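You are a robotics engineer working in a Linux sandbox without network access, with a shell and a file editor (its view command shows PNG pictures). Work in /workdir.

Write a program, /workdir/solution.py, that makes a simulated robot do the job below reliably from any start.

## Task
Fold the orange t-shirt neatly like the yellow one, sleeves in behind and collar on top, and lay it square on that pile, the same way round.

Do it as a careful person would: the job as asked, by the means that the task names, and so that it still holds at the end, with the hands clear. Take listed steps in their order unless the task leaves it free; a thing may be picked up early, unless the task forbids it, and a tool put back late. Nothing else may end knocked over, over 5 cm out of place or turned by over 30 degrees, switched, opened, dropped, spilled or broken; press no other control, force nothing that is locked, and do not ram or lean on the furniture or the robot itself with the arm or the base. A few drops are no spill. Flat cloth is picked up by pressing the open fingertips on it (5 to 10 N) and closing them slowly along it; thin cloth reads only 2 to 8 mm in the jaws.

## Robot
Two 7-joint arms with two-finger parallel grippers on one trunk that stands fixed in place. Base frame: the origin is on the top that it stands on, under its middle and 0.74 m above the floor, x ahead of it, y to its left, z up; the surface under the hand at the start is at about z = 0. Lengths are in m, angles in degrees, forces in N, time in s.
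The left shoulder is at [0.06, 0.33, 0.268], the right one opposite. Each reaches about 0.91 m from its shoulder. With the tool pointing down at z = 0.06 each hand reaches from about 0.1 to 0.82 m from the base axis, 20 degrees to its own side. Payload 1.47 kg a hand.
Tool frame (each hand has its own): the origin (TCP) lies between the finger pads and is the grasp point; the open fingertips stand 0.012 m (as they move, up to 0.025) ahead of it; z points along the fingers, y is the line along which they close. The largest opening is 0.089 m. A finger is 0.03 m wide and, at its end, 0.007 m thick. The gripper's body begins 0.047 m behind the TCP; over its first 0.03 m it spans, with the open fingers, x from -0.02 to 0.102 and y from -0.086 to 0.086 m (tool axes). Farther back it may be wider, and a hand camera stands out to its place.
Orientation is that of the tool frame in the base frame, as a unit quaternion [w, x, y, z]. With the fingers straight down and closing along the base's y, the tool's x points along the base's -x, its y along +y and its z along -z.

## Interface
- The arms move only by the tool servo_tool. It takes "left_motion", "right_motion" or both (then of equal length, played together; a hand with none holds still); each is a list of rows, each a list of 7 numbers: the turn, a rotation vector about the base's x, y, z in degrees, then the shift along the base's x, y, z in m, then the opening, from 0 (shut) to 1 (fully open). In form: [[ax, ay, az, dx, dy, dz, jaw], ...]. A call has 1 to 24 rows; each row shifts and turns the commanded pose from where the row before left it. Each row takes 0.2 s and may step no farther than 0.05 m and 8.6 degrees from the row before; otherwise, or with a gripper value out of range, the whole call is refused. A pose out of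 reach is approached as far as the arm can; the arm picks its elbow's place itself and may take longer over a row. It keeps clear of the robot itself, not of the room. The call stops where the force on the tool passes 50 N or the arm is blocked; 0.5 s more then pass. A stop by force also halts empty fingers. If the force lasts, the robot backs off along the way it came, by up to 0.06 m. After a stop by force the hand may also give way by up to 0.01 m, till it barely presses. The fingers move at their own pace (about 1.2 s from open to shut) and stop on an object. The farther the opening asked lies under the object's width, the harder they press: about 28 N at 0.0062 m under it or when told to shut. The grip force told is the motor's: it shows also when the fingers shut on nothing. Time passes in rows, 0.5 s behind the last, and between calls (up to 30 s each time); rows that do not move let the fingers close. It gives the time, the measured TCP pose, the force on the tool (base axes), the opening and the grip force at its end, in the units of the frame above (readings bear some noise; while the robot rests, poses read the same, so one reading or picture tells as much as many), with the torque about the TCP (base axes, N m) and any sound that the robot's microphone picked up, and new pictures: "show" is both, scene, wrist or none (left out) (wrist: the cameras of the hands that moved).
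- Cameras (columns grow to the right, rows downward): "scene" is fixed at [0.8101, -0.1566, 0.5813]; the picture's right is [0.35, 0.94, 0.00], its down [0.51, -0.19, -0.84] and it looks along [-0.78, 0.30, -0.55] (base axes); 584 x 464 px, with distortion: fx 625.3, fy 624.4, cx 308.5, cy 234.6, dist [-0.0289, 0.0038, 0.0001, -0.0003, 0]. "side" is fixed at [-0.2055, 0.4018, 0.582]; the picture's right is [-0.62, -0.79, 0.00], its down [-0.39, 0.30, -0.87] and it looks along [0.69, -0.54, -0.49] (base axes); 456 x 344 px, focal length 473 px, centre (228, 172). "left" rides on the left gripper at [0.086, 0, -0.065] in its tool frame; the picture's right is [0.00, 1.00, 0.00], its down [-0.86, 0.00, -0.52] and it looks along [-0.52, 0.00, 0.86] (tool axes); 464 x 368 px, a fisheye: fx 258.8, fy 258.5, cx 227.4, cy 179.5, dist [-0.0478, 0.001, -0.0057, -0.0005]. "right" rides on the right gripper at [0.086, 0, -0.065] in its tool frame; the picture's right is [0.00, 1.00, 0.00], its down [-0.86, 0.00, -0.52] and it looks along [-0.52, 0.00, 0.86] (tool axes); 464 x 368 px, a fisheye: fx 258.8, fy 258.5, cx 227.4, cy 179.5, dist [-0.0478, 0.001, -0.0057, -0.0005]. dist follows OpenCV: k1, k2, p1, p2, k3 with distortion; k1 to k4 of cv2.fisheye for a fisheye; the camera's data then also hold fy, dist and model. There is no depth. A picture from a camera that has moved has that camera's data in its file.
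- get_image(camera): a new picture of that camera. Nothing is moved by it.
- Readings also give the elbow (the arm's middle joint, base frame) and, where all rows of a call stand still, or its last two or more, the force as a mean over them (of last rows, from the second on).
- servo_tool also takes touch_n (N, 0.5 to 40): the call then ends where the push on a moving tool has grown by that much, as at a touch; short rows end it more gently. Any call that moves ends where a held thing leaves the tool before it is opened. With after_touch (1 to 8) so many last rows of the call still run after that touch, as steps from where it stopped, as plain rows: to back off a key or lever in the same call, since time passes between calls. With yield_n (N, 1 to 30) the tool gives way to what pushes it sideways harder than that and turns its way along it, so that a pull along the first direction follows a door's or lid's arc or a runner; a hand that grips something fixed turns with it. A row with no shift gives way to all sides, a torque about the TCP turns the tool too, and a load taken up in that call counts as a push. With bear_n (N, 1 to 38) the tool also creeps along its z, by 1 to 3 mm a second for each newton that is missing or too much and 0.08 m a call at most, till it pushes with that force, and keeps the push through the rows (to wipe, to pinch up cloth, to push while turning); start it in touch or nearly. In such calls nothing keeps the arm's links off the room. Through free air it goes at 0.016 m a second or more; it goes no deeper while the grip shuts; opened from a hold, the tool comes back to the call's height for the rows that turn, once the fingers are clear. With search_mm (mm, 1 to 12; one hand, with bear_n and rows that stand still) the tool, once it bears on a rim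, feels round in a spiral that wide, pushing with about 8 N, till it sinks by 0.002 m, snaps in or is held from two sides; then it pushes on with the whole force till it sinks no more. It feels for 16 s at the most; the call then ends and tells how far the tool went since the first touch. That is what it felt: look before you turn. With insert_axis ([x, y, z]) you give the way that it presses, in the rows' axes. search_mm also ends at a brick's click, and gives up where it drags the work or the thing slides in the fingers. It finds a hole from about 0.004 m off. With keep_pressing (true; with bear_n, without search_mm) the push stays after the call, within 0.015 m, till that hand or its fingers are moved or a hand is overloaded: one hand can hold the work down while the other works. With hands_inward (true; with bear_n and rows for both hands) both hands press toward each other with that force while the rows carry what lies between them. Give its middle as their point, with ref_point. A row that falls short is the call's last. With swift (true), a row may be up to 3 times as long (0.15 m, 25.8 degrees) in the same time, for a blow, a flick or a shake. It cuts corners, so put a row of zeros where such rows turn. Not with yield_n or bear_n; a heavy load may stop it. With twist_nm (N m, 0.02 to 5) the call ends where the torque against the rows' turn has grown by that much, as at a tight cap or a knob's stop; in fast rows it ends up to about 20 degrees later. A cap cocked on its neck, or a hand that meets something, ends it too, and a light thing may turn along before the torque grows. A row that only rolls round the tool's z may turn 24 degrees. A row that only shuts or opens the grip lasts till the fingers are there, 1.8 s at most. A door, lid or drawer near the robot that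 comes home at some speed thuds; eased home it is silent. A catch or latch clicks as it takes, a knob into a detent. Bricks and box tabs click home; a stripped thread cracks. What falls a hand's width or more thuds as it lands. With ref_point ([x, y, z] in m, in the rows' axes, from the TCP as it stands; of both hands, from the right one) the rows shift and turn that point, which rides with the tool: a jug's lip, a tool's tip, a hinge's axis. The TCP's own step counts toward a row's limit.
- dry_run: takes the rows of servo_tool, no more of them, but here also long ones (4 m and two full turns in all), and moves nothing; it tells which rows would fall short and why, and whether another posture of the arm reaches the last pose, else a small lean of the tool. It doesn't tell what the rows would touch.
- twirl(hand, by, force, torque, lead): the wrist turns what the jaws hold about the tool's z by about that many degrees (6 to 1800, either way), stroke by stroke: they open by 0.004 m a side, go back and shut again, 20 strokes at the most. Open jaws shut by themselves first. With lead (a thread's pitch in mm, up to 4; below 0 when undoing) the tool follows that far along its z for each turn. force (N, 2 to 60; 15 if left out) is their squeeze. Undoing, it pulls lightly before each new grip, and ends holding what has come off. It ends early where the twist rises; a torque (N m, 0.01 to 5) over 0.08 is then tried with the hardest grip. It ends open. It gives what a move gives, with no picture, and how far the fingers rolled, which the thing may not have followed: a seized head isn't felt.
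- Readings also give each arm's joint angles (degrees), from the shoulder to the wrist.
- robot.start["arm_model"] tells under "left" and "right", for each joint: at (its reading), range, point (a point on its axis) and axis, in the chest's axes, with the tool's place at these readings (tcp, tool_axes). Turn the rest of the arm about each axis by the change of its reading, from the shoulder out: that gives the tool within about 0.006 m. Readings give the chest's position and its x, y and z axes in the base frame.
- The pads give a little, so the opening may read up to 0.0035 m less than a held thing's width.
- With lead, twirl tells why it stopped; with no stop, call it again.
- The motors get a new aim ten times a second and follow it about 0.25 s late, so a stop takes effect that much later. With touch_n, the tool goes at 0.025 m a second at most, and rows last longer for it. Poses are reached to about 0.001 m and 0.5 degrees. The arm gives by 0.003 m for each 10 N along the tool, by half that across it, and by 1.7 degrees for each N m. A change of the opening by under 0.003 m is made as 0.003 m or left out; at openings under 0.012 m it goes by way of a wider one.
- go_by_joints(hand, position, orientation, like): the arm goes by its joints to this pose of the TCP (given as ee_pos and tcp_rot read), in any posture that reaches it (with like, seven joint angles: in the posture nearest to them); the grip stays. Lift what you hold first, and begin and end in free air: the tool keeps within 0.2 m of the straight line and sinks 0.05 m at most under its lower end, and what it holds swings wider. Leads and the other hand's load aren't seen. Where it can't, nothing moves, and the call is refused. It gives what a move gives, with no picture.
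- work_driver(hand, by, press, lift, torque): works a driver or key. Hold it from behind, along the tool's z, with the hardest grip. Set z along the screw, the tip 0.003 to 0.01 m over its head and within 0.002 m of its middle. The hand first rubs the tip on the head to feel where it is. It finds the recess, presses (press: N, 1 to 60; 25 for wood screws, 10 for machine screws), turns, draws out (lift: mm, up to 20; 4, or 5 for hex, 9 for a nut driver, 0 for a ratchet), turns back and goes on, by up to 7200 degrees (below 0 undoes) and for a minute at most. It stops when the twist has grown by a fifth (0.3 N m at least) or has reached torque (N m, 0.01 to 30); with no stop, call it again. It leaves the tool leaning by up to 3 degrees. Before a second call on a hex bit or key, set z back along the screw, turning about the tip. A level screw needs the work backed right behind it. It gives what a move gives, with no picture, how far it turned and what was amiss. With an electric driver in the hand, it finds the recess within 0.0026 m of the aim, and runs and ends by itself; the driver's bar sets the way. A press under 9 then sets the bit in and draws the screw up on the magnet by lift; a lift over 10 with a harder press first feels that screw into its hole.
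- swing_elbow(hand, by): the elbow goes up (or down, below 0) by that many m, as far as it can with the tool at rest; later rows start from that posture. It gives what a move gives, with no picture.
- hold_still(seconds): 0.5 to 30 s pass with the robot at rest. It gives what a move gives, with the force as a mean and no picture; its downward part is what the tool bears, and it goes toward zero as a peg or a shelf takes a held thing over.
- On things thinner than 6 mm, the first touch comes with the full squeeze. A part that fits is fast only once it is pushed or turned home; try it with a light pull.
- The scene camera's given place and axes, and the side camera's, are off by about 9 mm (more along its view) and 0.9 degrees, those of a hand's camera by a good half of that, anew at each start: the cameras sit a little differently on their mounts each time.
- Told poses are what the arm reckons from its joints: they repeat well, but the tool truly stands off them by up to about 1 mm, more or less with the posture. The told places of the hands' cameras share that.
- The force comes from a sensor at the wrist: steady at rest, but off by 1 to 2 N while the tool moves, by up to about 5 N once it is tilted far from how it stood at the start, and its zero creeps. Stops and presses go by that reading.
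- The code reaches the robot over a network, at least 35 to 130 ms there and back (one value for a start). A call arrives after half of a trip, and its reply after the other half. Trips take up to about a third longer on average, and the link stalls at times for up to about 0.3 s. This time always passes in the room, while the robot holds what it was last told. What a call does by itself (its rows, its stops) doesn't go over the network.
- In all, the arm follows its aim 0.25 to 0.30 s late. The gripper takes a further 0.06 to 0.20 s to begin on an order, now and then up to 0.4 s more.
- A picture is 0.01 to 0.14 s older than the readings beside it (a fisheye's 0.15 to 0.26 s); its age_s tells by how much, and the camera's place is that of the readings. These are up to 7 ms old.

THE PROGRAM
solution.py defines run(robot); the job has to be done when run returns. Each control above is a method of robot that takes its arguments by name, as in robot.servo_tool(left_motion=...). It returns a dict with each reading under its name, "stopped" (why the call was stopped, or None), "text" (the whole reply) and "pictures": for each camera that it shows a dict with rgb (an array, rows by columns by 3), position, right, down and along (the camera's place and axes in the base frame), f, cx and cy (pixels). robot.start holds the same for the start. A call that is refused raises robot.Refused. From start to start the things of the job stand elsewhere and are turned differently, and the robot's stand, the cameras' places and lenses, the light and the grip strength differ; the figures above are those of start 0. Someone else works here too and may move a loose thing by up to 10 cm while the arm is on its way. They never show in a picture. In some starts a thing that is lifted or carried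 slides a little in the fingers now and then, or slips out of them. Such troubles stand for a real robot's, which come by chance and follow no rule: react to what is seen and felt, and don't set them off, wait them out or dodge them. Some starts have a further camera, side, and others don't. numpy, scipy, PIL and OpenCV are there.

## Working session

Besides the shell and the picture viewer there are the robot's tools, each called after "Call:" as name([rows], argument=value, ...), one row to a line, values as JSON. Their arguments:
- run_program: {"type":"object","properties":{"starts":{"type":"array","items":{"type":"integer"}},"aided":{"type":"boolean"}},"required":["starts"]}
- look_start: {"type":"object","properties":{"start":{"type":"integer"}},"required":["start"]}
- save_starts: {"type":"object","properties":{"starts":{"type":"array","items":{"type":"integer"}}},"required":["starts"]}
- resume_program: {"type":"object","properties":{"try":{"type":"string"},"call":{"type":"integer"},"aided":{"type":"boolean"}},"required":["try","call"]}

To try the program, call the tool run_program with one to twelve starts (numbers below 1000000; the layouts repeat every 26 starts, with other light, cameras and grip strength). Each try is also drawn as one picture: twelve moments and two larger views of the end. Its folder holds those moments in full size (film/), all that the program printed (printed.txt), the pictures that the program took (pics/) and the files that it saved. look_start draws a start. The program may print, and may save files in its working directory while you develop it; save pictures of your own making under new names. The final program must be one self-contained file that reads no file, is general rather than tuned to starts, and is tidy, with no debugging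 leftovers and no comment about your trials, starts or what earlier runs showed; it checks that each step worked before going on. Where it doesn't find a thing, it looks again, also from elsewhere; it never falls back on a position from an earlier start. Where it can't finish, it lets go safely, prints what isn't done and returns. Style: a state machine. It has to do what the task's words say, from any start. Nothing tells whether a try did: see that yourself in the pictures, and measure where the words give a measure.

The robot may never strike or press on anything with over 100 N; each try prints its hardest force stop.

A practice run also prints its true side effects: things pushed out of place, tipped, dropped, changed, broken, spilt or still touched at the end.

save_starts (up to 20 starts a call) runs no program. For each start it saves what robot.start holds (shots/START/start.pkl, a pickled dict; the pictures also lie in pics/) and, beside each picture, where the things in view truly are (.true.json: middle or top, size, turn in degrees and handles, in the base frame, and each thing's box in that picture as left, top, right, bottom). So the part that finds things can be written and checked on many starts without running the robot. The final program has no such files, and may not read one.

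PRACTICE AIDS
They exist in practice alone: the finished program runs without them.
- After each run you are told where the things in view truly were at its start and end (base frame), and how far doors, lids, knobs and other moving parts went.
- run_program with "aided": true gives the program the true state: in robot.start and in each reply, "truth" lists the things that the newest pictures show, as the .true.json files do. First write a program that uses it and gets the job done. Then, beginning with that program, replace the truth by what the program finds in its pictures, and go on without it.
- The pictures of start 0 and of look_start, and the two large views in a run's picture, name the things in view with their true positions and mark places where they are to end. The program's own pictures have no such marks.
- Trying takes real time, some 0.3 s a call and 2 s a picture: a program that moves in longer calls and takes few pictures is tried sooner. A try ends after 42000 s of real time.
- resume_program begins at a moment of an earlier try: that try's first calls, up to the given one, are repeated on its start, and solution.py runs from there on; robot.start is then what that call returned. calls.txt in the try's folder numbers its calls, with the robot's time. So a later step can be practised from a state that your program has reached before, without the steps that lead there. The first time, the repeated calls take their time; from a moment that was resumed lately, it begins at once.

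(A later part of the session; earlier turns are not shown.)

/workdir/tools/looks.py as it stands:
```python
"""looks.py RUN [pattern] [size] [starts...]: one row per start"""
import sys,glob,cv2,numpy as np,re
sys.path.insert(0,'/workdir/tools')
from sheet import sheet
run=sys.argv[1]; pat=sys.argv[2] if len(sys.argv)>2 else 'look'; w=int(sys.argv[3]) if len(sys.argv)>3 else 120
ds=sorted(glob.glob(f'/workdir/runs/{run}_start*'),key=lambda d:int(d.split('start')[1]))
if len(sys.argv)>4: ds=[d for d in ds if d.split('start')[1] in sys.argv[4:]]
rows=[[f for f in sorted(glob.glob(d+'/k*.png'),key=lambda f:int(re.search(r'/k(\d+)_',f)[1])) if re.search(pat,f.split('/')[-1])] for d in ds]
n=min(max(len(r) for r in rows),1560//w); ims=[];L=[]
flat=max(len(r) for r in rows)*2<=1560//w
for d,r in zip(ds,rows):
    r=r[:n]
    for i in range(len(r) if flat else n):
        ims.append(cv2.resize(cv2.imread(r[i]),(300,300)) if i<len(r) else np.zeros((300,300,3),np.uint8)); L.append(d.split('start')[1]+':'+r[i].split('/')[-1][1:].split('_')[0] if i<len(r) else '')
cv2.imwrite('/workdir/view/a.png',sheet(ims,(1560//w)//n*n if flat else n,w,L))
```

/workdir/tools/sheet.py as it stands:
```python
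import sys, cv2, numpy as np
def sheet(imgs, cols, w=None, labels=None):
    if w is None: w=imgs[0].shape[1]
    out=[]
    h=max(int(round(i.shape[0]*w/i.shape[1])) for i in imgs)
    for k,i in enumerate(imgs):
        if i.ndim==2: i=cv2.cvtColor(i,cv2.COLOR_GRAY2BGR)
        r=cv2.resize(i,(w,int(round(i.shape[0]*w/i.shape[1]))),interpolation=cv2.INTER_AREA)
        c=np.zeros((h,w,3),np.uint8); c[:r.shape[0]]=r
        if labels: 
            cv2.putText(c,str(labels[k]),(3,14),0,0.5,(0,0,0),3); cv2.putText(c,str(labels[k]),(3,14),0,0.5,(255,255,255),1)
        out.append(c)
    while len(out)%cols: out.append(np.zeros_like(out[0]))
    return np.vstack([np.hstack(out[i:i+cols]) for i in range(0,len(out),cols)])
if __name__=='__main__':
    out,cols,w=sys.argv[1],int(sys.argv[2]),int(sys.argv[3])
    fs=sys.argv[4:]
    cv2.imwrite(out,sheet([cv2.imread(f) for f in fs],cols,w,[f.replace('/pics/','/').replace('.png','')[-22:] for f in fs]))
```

View /workdir/view/a.png

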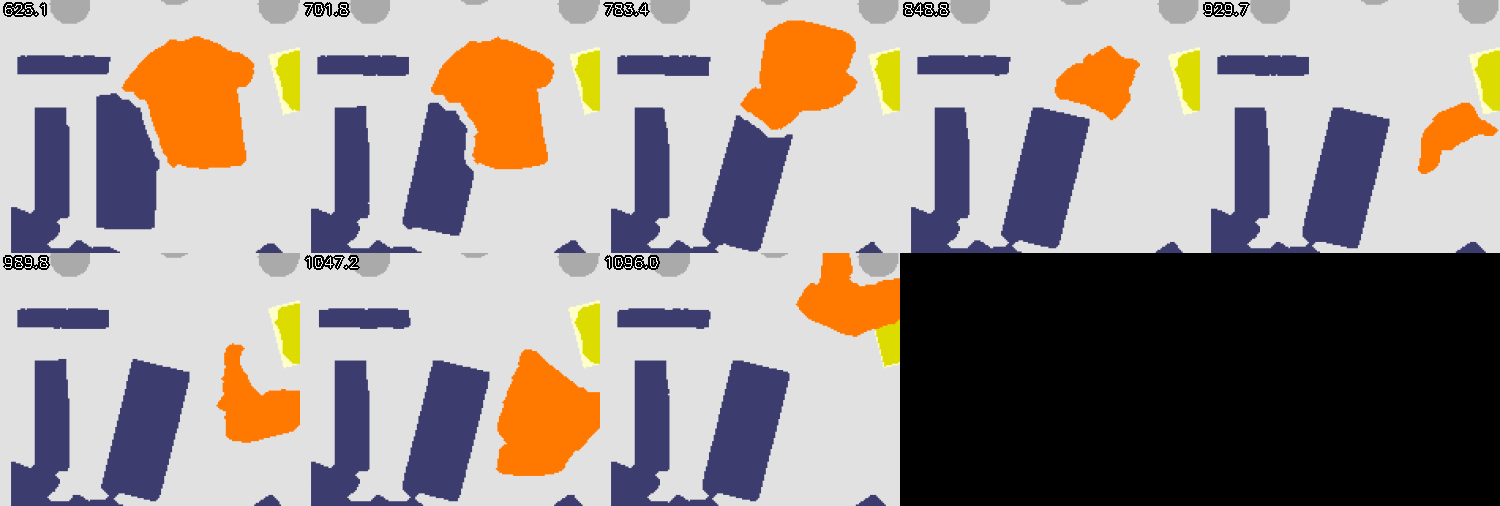

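```bash
cd /workdir; grep -H "^fit" runs/029_start*/log.txt | python -c "
import sys,re
for l in sys.stdin:
    m=re.search(r'start(\d+).*fit \[(.*?)\] \[(.*?)\] (\S+) (\S+) \[(.*?)\] print (\w+) (\[.*\]) foldcost (\S+)',l)
    if float(m[4])>.8 and m[7]=='False':
        f=[float(x) for x in m[2].split()]; sc=[float(x) for x in m[3].split()]; sl=[float(x) for x in m[6].split()]
        why=('len ' if sc[1]<=.995 else '')+('cover ' if float(m[5])<=.95 else '')+('sleeve ' if min(sl)<8 else '')+('place' if float(m[9])>=100 else '')
        print(m[1],'%.2f %.2f %.0f'%tuple(f),sc,m[4],m[5],[round(x) for x in sl],round(float(m[9])),why)
"; python tools/looks.py 029 look 150 209 229 230
```

```text
209 0.50 0.25 316 [1.009, 1.014] 0.92 0.98 [67, 39] 133 place
209 0.55 0.30 287 [0.996, 1.026] 0.9 0.98 [36, 41] 43 
210 0.39 0.26 256 [1.015, 1.017] 0.896 0.978 [27, 35] 9 
210 0.44 0.27 241 [1.02, 1.043] 0.906 0.98 [26, 22] 10 
210 0.40 0.20 242 [1.022, 1.042] 0.881 0.98 [39, 32] 10 
210 0.46 0.26 239 [1.026, 1.034] 0.935 0.982 [29, 18] 12 
211 0.39 0.26 256 [0.97, 0.987] 0.841 0.972 [15, 46] 10 len 
211 0.49 0.19 208 [0.998, 1.001] 0.883 0.976 [20, 25] 14 
211 0.52 0.11 197 [0.988, 1.008] 0.828 0.97 [23, 29] 23 
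211 0.52 0.04 179 [0.992, 1.022] 0.884 0.975 [22, 20] 17 
211 0.37 0.26 255 [0.992, 1.006] 0.88 0.968 [21, 1] 9 sleeve 
211 0.49 0.18 209 [1.008, 1.019] 0.879 0.972 [22, 4] 15 sleeve 
211 0.39 0.26 256 [0.993, 0.991] 0.839 0.967 [24, 18] 10 len 
211 0.48 0.24 227 [0.999, 0.989] 0.852 0.971 [4, 28] 16 len sleeve 
212 0.23 0.24 315 [0.996, 0.998] 0.813 0.976 [31, 24] 16 
212 0.12 0.01 332 [1.022, 1.022] 0.864 0.976 [38, 28] 19 
212 0.23 0.24 316 [1.009, 1.03] 0.906 0.979 [29, 38] 16 
219 0.57 0.22 166 [1.015, 1.034] 0.909 0.98 [26, 44] 19 
222 0.05 0.00 20 [1.018, 1.026] 0.907 0.982 [43, 30] 150 place
222 0.14 0.26 287 [1.011, 1.042] 0.903 0.982 [40, 33] 132 place
222 0.13 0.26 288 [1.024, 1.038] 0.906 0.981 [38, 32] 38 
222 0.05 -0.01 18 [1.01, 1.04] 0.89 0.98 [46, 7] 150 sleeve place
222 0.06 -0.01 16 [1.006, 1.052] 0.896 0.982 [41, 14] 146 place
222 0.34 -0.10 121 [1.017, 1.043] 0.91 0.982 [33, 10] 161 place
223 0.33 0.47 273 [1.001, 1.037] 0.824 0.971 [52, 42] 37 
223 0.12 0.04 48 [1.001, 1.036] 0.872 0.975 [34, 38] 35 
225 0.41 0.39 256 [0.997, 1.008] 0.908 0.979 [32, 29] 24 
227 0.13 0.21 301 [1.004, 0.982] 0.834 0.97 [67, 36] 19 len 
227 0.13 0.23 302 [1.013, 1.038] 0.881 0.98 [35, 37] 22 
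228 0.45 0.32 224 [0.986, 0.973] 0.889 0.976 [19, 34] 127 len place
228 0.49 0.09 149 [0.996, 0.971] 0.915 0.977 [20, 26] 12 len 
228 0.52 0.25 208 [0.996, 0.995] 0.885 0.976 [25, 35] 26 len 
228 0.35 0.35 259 [0.972, 0.987] 0.836 0.974 [33, 19] 28 len 
228 0.47 0.30 224 [1.003, 1.011] 0.887 0.974 [13, 34] 19 
229 0.51 0.16 196 [0.994, 1.023] 0.918 0.978 [7, 29] 22 sleeve 
230 0.39 0.23 345 [1.006, 0.994] 0.92 0.98 [43, 25] 129 len place
230 0.57 0.39 254 [0.994, 0.995] 0.881 0.976 [42, 29] 243 len place
230 0.53 0.42 282 [0.989, 1.019] 0.933 0.979 [36, 16] 56 
```

View /workdir/view/a.png

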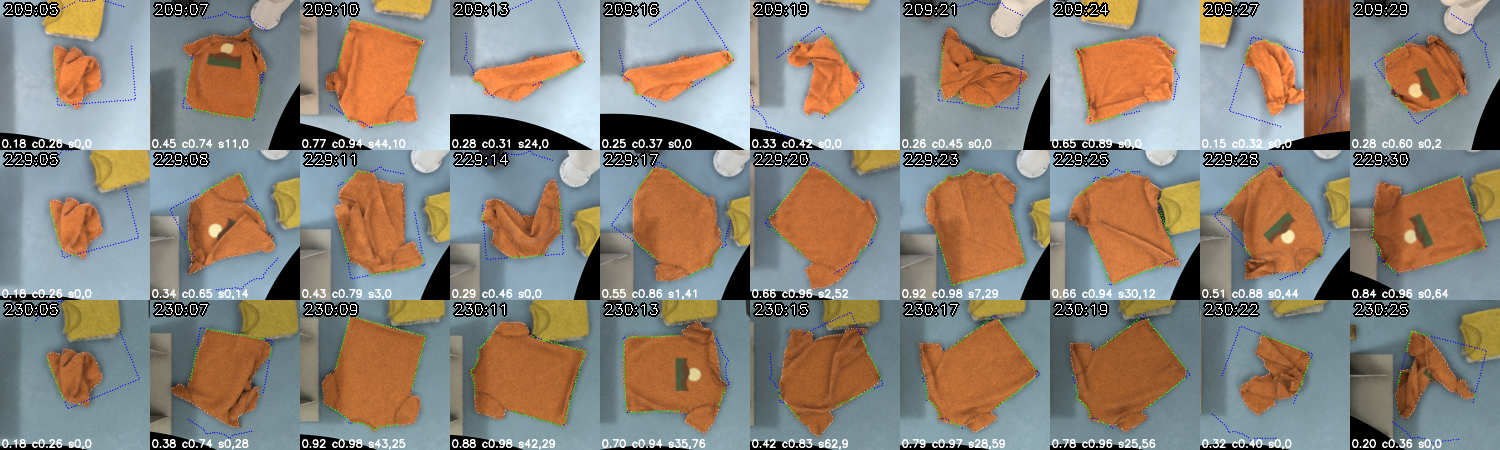

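```bash
cd /workdir && wc -l src/* && cat src/1_geometry.py src/2_model.py
```

```text
    64 src/0_dev.py
    90 src/1_geometry.py
   268 src/2_model.py
   210 src/3_arms.py
   188 src/4_sight.py
   212 src/5_shirt.py
   373 src/6_plan.py
    98 src/7_eyes.py
   241 src/8_hands.py
   371 src/9_job.py
  2115 total
"""Spread the crumpled orange t-shirt, fold it like the yellow one and lay it on that pile.

A pose of a hand is [x, y, z, yaw, tilt_x, tilt_y]: the fingers point down, turned by yaw (at 0 the
camera is toward -x), and then swing toward the tilt vector by its length. A frame on the table is
[x, y, direction]; places in it are given across (to the left) and along. Metres and degrees.
"""
import itertools

import cv2
import numpy as np
from scipy import interpolate, ndimage, optimize
from scipy.spatial.transform import Rotation


class Setback(Exception):
    """A step did not work; the job goes on from a fresh look."""


class OutOfReach(Setback):
    """The arms cannot make a move; nothing has been touched."""


# ------------------------------------------------------------------------------------ geometry

def norm(v):
    return np.linalg.norm(v, axis=-1)


def unit(v):
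    return v / (norm(v)[..., None] + 1e-12)


def heading(angle):
    return np.stack([np.cos(np.radians(angle)), np.sin(np.radians(angle))], -1)


def bearing(v):
    return np.degrees(np.arctan2(v[..., 1], v[..., 0]))


def wrap(angle, middle=0.0):
    return (angle - middle + 180) % 360 - 180 + middle


def between(a, b, count):
    return np.linspace(np.asarray(a, float), np.asarray(b, float), count)


def portions(rows, most):
    return np.array_split(rows, len(rows) // most + 1)


def raised(pose, by):
    return pose + np.eye(pose.shape[-1])[2] * by


def on_table(frame, across, along):
    frame = np.asarray(frame, float)
    return (frame[..., :2] + np.asarray(across)[..., None] * heading(frame[..., 2] + 90)
            + np.asarray(along)[..., None] * heading(frame[..., 2]))


def in_frame(frame, xy):
    frame = np.asarray(frame, float)
    offset = xy - frame[..., :2]
    return (offset * heading(frame[..., 2] + 90)).sum(-1), (offset * heading(frame[..., 2])).sum(-1)


class Grid:
    """A raster over a part of the table, x down its rows and y along its columns."""

    def __init__(self, low, high, cell):
        self.low, self.cell = np.asarray(low, float), cell
        self.xy = np.stack(np.meshgrid(*(np.arange(a, b, cell) for a, b in zip(low, high)), indexing="ij"), -1)

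    def read(self, field, xy):
        index = np.moveaxis((np.asarray(xy) - self.low) / self.cell, -1, 0)
        return ndimage.map_coordinates(field, index.reshape(2, -1), order=1, mode="nearest").reshape(index.shape[1:])

    def distance(self, mask):
        """Distance to the mask, below zero inside it."""
        outside, inside = (cv2.distanceTransform(m.astype(np.uint8), cv2.DIST_L2, cv2.DIST_MASK_PRECISE)
                           for m in (~mask, mask))
        return np.clip(np.where(mask, 0.5 - inside, outside - 0.5) * self.cell, -1, 1)

    def grown(self, mask, by):
        return self.distance(mask) < by

    def opened(self, mask, by):
        return self.grown(self.grown(mask, -by), by) & mask


# ----------------------------------------------------------------------------- model of the arms

HANDS = ("left", "right")
SHOULDERS = np.array([[0.06, 0.33, 0.268], [0.06, -0.33, 0.268]])
UPPER_ARM, FOREARM, HAND_LENGTH, WRIST_OFFSET = 0.298, 0.351, 0.247, 0.076
LEAST_REACH, EASY_REACH = 0.13, 0.615  # from the shoulder to the wrist
LEAST_RADIUS = (0.1, 0.135)  # from the column under the shoulder to the fingers, if they lean at it or past it
WRIST_RANGE = ((-5.0, 343.0), (17.0, 365.0))  # of the yaw, counted from the hand's bearing at its shoulder
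MOST_TWIST = 30.0
MOST_PITCH = 33.0
HAND_BALLS = np.array([  # x, y, z in the tool frame, and radius
    [0, 0, 0.002, 0.023], [0, 0.03, -0.05, 0.03], [0, -0.03, -0.05, 0.03],
    [0, 0.02, -0.11, 0.04], [0, -0.02, -0.11, 0.04], [-0.042, 0, -0.11, 0.028],
    [0.088, 0, -0.068, 0.025], [0.055, 0, -0.11, 0.02], [0, 0, -0.17, 0.045], [0, 0, -0.24, 0.052]])
ARM_RADII = np.array([0.08, 0.075, 0.085, 0.09, 0.075])  # wrist, forearm twice, elbow, upper arm
RADII = np.r_[HAND_BALLS[:, 3], ARM_RADII]
BARE_RADII = np.r_[HAND_BALLS[:, 3], ARM_RADII - (0.018, 0.012, 0.01, 0, 0)]  # without what the arms keep between them
STRAY_RADII = BARE_RADII + np.r_[np.zeros(len(HAND_BALLS)), 0, 0.01, 0.025, 0.03, 0]  # the arm places its elbow itself
POST = ((0, 0, 0.03, 0.03, 0.06), (-0.01, 0, 0.1, 0.7, 0.035))  # upright rods: x, y, lowest and highest z, radius
COLUMNS = [((x, y, 0.04, 0.2, 0.055), (x, y, 0.28, 0.28, 0.085)) for x, y, _ in SHOULDERS]
# Evenly scattered changes of a pose: a twist, a lean away from the shoulder and a lean sideways.
LEANS = ((np.outer(np.arange(96), (0.8192, 0.671, 0.5497)) + (0.5, 0.25, 0.5)) % 1 - (0.5, 0.25, 0.5)) * (80, 64, 76)
BLOCKED = 100.0


def tool_axes(poses):
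    """The tool's x, y and z for rows of poses."""
    lean, toward = np.radians(norm(poses[:, 4:]))[:, None], unit(poses[:, 4:])
    level = np.stack([-heading(poses[:, 3]), heading(poses[:, 3] + 90)], 1)
    share = (level * toward[:, None]).sum(-1)
    swung = np.dstack([level + (share * (np.cos(lean) - 1))[..., None] * toward[:, None], share * np.sin(lean)])
    return np.concatenate([swung, np.c_[toward * np.sin(lean), -np.cos(lean)][:, None]], 1)


def attitude(poses):
    return Rotation.from_matrix(tool_axes(np.atleast_2d(poses)).transpose(0, 2, 1))


def wrist_yaw(hand, xy, yaw):
    """The same yaw, counted so that it lies in the range of the wrist."""
    return wrap(yaw, bearing(xy - SHOULDERS[hand, :2]) + np.mean(WRIST_RANGE[hand]))


def stance(hand, xy, z, yaw, tilt=0.0, level=0.0):
    """Poses at these places, leant and twisted no more than the arm needs to get there.

    At level 1 the hand leans only about its closing line, so that both fingertips meet the table.
    """
    xy = np.atleast_2d(xy)
    out = xy - SHOULDERS[hand, :2]
    radius, radial, rise = norm(out), unit(out), z - SHOULDERS[hand, 2]
    lever, skew = np.hypot(HAND_LENGTH, WRIST_OFFSET), np.arctan2(WRIST_OFFSET, HAND_LENGTH)
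    span = np.hypot(radius, rise)
    stretch = (span ** 2 + lever ** 2 - EASY_REACH ** 2) / (2 * span * lever)
    least = np.degrees(np.arctan2(rise, radius) + np.arcsin(np.clip(stretch, -1, 1)) - skew)
    most = np.degrees(np.arcsin(np.clip((radius - 0.17) / lever, -1, 1)) - skew)
    tilt = tilt + np.zeros_like(xy)
    given = (tilt * radial).sum(-1)
    more = np.maximum(np.minimum(given, most), least) - given

    low, high = WRIST_RANGE[hand]
    turn = yaw - bearing(out)
    askew = wrap(2 * turn) / 2
    free = np.degrees(np.arccos(np.clip(abs(np.maximum(np.minimum(0, most), least)) / MOST_PITCH, 0, 1)))
    wanted = np.clip(turn - level * (askew - np.clip(askew, -free, free)), low + 12, high - 12)
    yaw = yaw + np.clip(wanted - turn, -MOST_TWIST, MOST_TWIST)

    ahead = heading(yaw)
    share = (ahead * radial).sum(-1)
    pitch = np.clip((tilt * ahead).sum(-1) + more * share / np.maximum(share ** 2, 0.2), -MOST_PITCH, MOST_PITCH)
    level = np.reshape(level, (-1, 1))
    tilt = (1 - level) * (tilt + more[:, None] * radial) + level * pitch[:, None] * ahead
    return np.c_[xy, z + np.zeros(len(xy)), yaw, tilt]


def pair_stance(pairs, turns, level=0.0, tilt=0.0):
    """Poses of both hands for rows of [x, y, z, bearing from the right hand to the left, half their distance].

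    The jaws close across the line between the hands; turns gives each hand's yaw from it in half turns.
    """
    pairs = np.atleast_2d(pairs)
    line = heading(pairs[:, 3])
    apart = np.interp(pairs[:, 4:], (0.075, 0.14), (11, 0))
    dodge = np.interp(pairs[:, 4:], (0.058, 0.09), (13, 0))
    faces_camera = (turns[1] == 1, turns[0] == 0)
    return np.stack([stance(hand, pairs[:, :2] + side * pairs[:, 4:] * line, pairs[:, 2], pairs[:, 3] + 180 * turns[hand],
                            tilt - side * (apart + dodge * faces_camera[hand]) * line, level)
                     for hand, side in enumerate((1, -1))], 1)


def twists(poses):
    """How far the jaws are twisted from closing across the line between the hands."""
    return wrap(2 * (poses[..., 3] - bearing(poses[:, :1, :2] - poses[:, 1:, :2]))) / 2


def distortion(poses):
    return ((twists(poses) / 30) ** 2).sum(-1)


def pair_at(left, right, z):
    return np.stack([*np.moveaxis((left + right) / 2, -1, 0), np.full(left.shape[:-1], z),
                     wrap(bearing(left - right), 90), norm(left - right) / 2], -1)


def arm_balls(hand, poses):
    """Middles of the balls that cover the hand and the arm, and the distance from shoulder to wrist."""
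    axes = tool_axes(poses)
    shoulder, along = SHOULDERS[hand], axes[:, 2]
    flange = poses[:, :3] - HAND_LENGTH * along
    back = unit((shoulder - poses[:, :3]) * [1, 1, 0])
    wrist = flange + WRIST_OFFSET * unit(back - along * (back * along).sum(-1, keepdims=True))
    span, way = norm(wrist - shoulder), unit(wrist - shoulder)
    foot = np.clip((span ** 2 + UPPER_ARM ** 2 - FOREARM ** 2) / (2 * span), -UPPER_ARM, UPPER_ARM)
    elbow = (shoulder + foot[:, None] * way
             + np.sqrt(UPPER_ARM ** 2 - foot ** 2)[:, None] * unit([0, 0, 1] - way * way[:, 2:]))
    arm = np.stack([wrist, (2 * wrist + elbow) / 3, (wrist + 2 * elbow) / 3, elbow, (elbow + shoulder) / 2], 1)
    grip = poses[:, None, :3] + HAND_BALLS[:, :3] @ axes
    return np.concatenate([grip, arm], 1).astype(np.float32), span


def ball_gaps(balls, others):
    squares = (balls ** 2).sum(-1)[..., :, None] + (others ** 2).sum(-1)[..., None, :] - 2 * balls @ np.swapaxes(others, -1, -2)
    return np.sqrt(np.maximum(squares, 0)) - (RADII[:, None] + RADII).astype(np.float32)


def rod_gap(balls, rods):
    """The least gap between rods and the first so many balls of an arm."""
    xs, ys, zs = np.moveaxis(balls, -1, 0)
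    gaps = np.min([np.sqrt((xs - x) ** 2 + (ys - y) ** 2 + (zs - np.clip(zs, low, high)) ** 2) - radius
                   for x, y, low, high, radius in np.array(rods, np.float32)], 0)
    return (gaps - RADII[:balls.shape[-2]]).min(-1)


def tightness(gap, ample, weight=1.0):
    """0 with ample room, the weight where the room ends, BLOCKED and more beyond that."""
    return weight * np.clip(1 - gap / ample, 0, 3) ** 2 + BLOCKED * (gap < 0) * (1 - np.maximum(gap / ample, -2))


def arm_strain(room, hand, poses):
    """How awkward these poses are for one arm, and its balls."""
    balls, span = arm_balls(hand, poses)
    low, high = WRIST_RANGE[hand]
    out = poses[:, :2] - SHOULDERS[hand, :2]
    turn = poses[:, 3] - bearing(out)
    least_radius = np.interp(abs((poses[:, 4:] * heading(bearing(out) + 90)).sum(-1)), (0, 15), LEAST_RADIUS)
    strain = (tightness(UPPER_ARM + FOREARM - 0.008 - span, 0.03) + tightness(span - LEAST_REACH, 0.05, 3)
              + tightness(norm(out) - least_radius, 0.05, 3) + tightness(np.minimum(turn - low, high - turn), 30, 3)
              + tightness(rod_gap(balls, POST + COLUMNS[1 - hand]) - 0.005, 0.06, 2)
              + tightness(rod_gap(balls[:, :len(HAND_BALLS)], COLUMNS[hand]) - 0.005, 0.04)
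              + tightness(room.tall_gap(balls, STRAY_RADII) - 0.005, 0.06, 2)
              + tightness(room.low_gap(balls, BARE_RADII), 0.01)
              + (norm(poses[:, 4:]) / np.interp(poses[:, 2], (0.04, 0.3), (30, 60))) ** 2)
    return strain, balls


def crowding(balls, others):
    """How awkward it is that the arms with these balls are so near to each other."""
    gaps, above_wrist = ball_gaps(balls, others), len(HAND_BALLS) + 1
    elbow_room = np.minimum(gaps[..., above_wrist:, :].min((-1, -2)), gaps[..., above_wrist:].min((-1, -2)))
    return tightness(gaps.min((-1, -2)), 0.04) + tightness(elbow_room - 0.015, 0.13, 10)


def strain(room, poses):
    """How awkward these poses (rows by hands by 6) are for both arms together."""
    (left, left_balls), (right, right_balls) = (arm_strain(room, hand, poses[:, hand]) for hand in (0, 1))
    return left + right + crowding(left_balls, right_balls)


def burden(room, poses, care=0.0):
    """The strain of poses of any shape. Care is the weight given to keeping the cloth between the hands straight."""
    parts = portions(poses.reshape(-1, 2, 6), 2000)
    return np.concatenate([strain(room, part) + care * distortion(part) for part in parts]).reshape(poses.shape[:-2])


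def leant(poses, changes, level):
    """Poses twisted and leant further, but kept level as far as asked."""
    poses = np.concatenate([poses[..., :3] + 0 * changes, poses[..., 3:] + changes], -1)
    ahead = heading(poses[..., 3])
    pitch = np.clip((poses[..., 4:] * ahead).sum(-1, keepdims=True), -MOST_PITCH, MOST_PITCH)
    poses[..., 4:] += level * (pitch * ahead - poses[..., 4:])
    return poses


def leanings(room, hand, poses, level):
    """The strain and the balls of one arm in each of these poses, changed by each of the LEANS."""
    outward = np.c_[np.zeros((len(poses), 2)), bearing(poses[:, :2] - SHOULDERS[hand, :2])][:, None]
    changes = np.dstack([np.tile(LEANS[:, 0], (len(poses), 1)), on_table(outward, LEANS[:, 2], LEANS[:, 1])])
    costs, balls = arm_strain(room, hand, leant(poses[:, None], changes, level).reshape(-1, 6))
    return costs.reshape(-1, len(LEANS)), balls.reshape(-1, len(LEANS), *balls.shape[1:])


def relieved(room, poses, level, care):
    """The burdens of poses after each hand in turn has taken the best of the LEANS."""
    result, rows, own, balls = np.full(len(poses), 9 * BLOCKED), np.arange(len(poses)), [], []
    for hand in (0, 1):
        costs, middles = leanings(room, hand, poses[rows, hand], level)
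        costs = costs + care * ((twists(poses[rows])[:, hand, None] + LEANS[:, 0]) / 30) ** 2
        free = costs.min(1) < BLOCKED
        own = [part[free] for part in (*own, np.where(costs < BLOCKED, costs, 9 * BLOCKED))]
        rows, balls = rows[free], [part[free] for part in (*balls, middles)]
        if not len(rows):
            return result
    each, best = np.arange(len(rows)), own[1].argmin(1)
    for hand in (0, 1, 0):
        costs = own[hand] + own[1 - hand][each, best, None] + crowding(balls[hand], balls[1 - hand][each, best, None])
        best = costs.argmin(1)
    result[rows] = costs.min(1)
    return result


def eased(room, legs, count, hands=(0, 1), level=0.0, fixed=0, care=0.0, rounds=14, samples=160):
    """Twist and lean the hands along each leg so that the arms have more room; give the legs and their worst burdens.

    The change passes through count evenly spaced knots, of which the first fixed ones stay as they are.
    """
    rows = np.arange(legs.shape[1])
    blend = np.maximum(1 - abs(np.linspace(0, count - 1, len(rows))[:, None] - np.arange(count)), 0)[:, fixed:]
    level = np.broadcast_to(level, len(rows))
    free = np.isin((0, 1), hands)[:, None]

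    def varied(changes, rows):
        changes = np.einsum("nk,lskhc->lsnhc", blend[rows], changes)
        return leant(legs[:, None, rows], changes * free, level[rows, None, None] * free)

    def costs(changes):
        burdens = burden(room, varied(changes, np.unique(np.linspace(0, rows[-1], 3 * count - 2).round().astype(int))), care)
        return burdens.max(-1) + burdens.mean(-1) + ((changes * free / [30, 60, 60]) ** 2).sum((3, 4)).mean(-1)

    random = np.random.default_rng(0)
    best = middle = np.zeros((len(legs), 1, count - fixed, 2, 3))
    spread = np.full_like(best, 18.0)
    for _ in range(rounds if costs(best).max() > 2 else 0):
        noise = random.standard_normal((samples, *best.shape[2:]))
        tries = np.concatenate([best, np.clip(middle + spread * noise, -45, 45)], 1)
        elite = np.take_along_axis(tries, np.argsort(costs(tries))[:, :samples // 10 + 2, None, None, None], 1)
        best, middle = elite[:, :1], elite.mean(1, keepdims=True)
        spread = 0.6 * elite.std(1, keepdims=True) + 0.4 * spread
    result = varied(best, rows)[:, 0]
    return result, burden(room, result, care).max(-1)


def eased_path(room, legs, levels, hands=(0, 1), start=None, care=0.0):
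    """Ease legs one after another, each beginning as the one before ends; give them and the worst strain."""
    path, worst = [], 0.0
    for leg, level in zip(legs, levels):
        if start is not None:
            leg = leg.copy()
            leg[..., 3:] += np.linspace(1, 0, len(leg))[:, None, None] * (start - leg[0])[:, 3:]
        (leg,), (most,) = eased(room, leg[None], *((2, hands, level, 0) if start is None else (3, hands, level, 1)), care)
        path.append(leg)
        worst, start = max(worst, most), leg[-1]
        if worst >= BLOCKED:
            break
    return path, worst


def variations(room, path, levels, hands, random, care=0.0):
    """Paths in which the hands lean a little otherwise than in this one, as far as the model leaves room."""
    poses, ends = np.concatenate(path), np.cumsum([len(leg) for leg in path])[:-1]
    level = np.concatenate([np.broadcast_to(level, len(leg)) for leg, level in zip(path, levels)])
    free = np.isin((0, 1), hands)[:, None]
    for _ in range(300):
        changes = random.normal(0, (4, 11, 11), (2, 2, 3)) * (random.uniform(size=(2, 2, 1)) < 0.6)
        varied = leant(poses, between(*changes, len(poses)) * free, level[:, None, None] * free)
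        if burden(room, varied, care).max() < BLOCKED:
            yield np.split(varied, ends)
```

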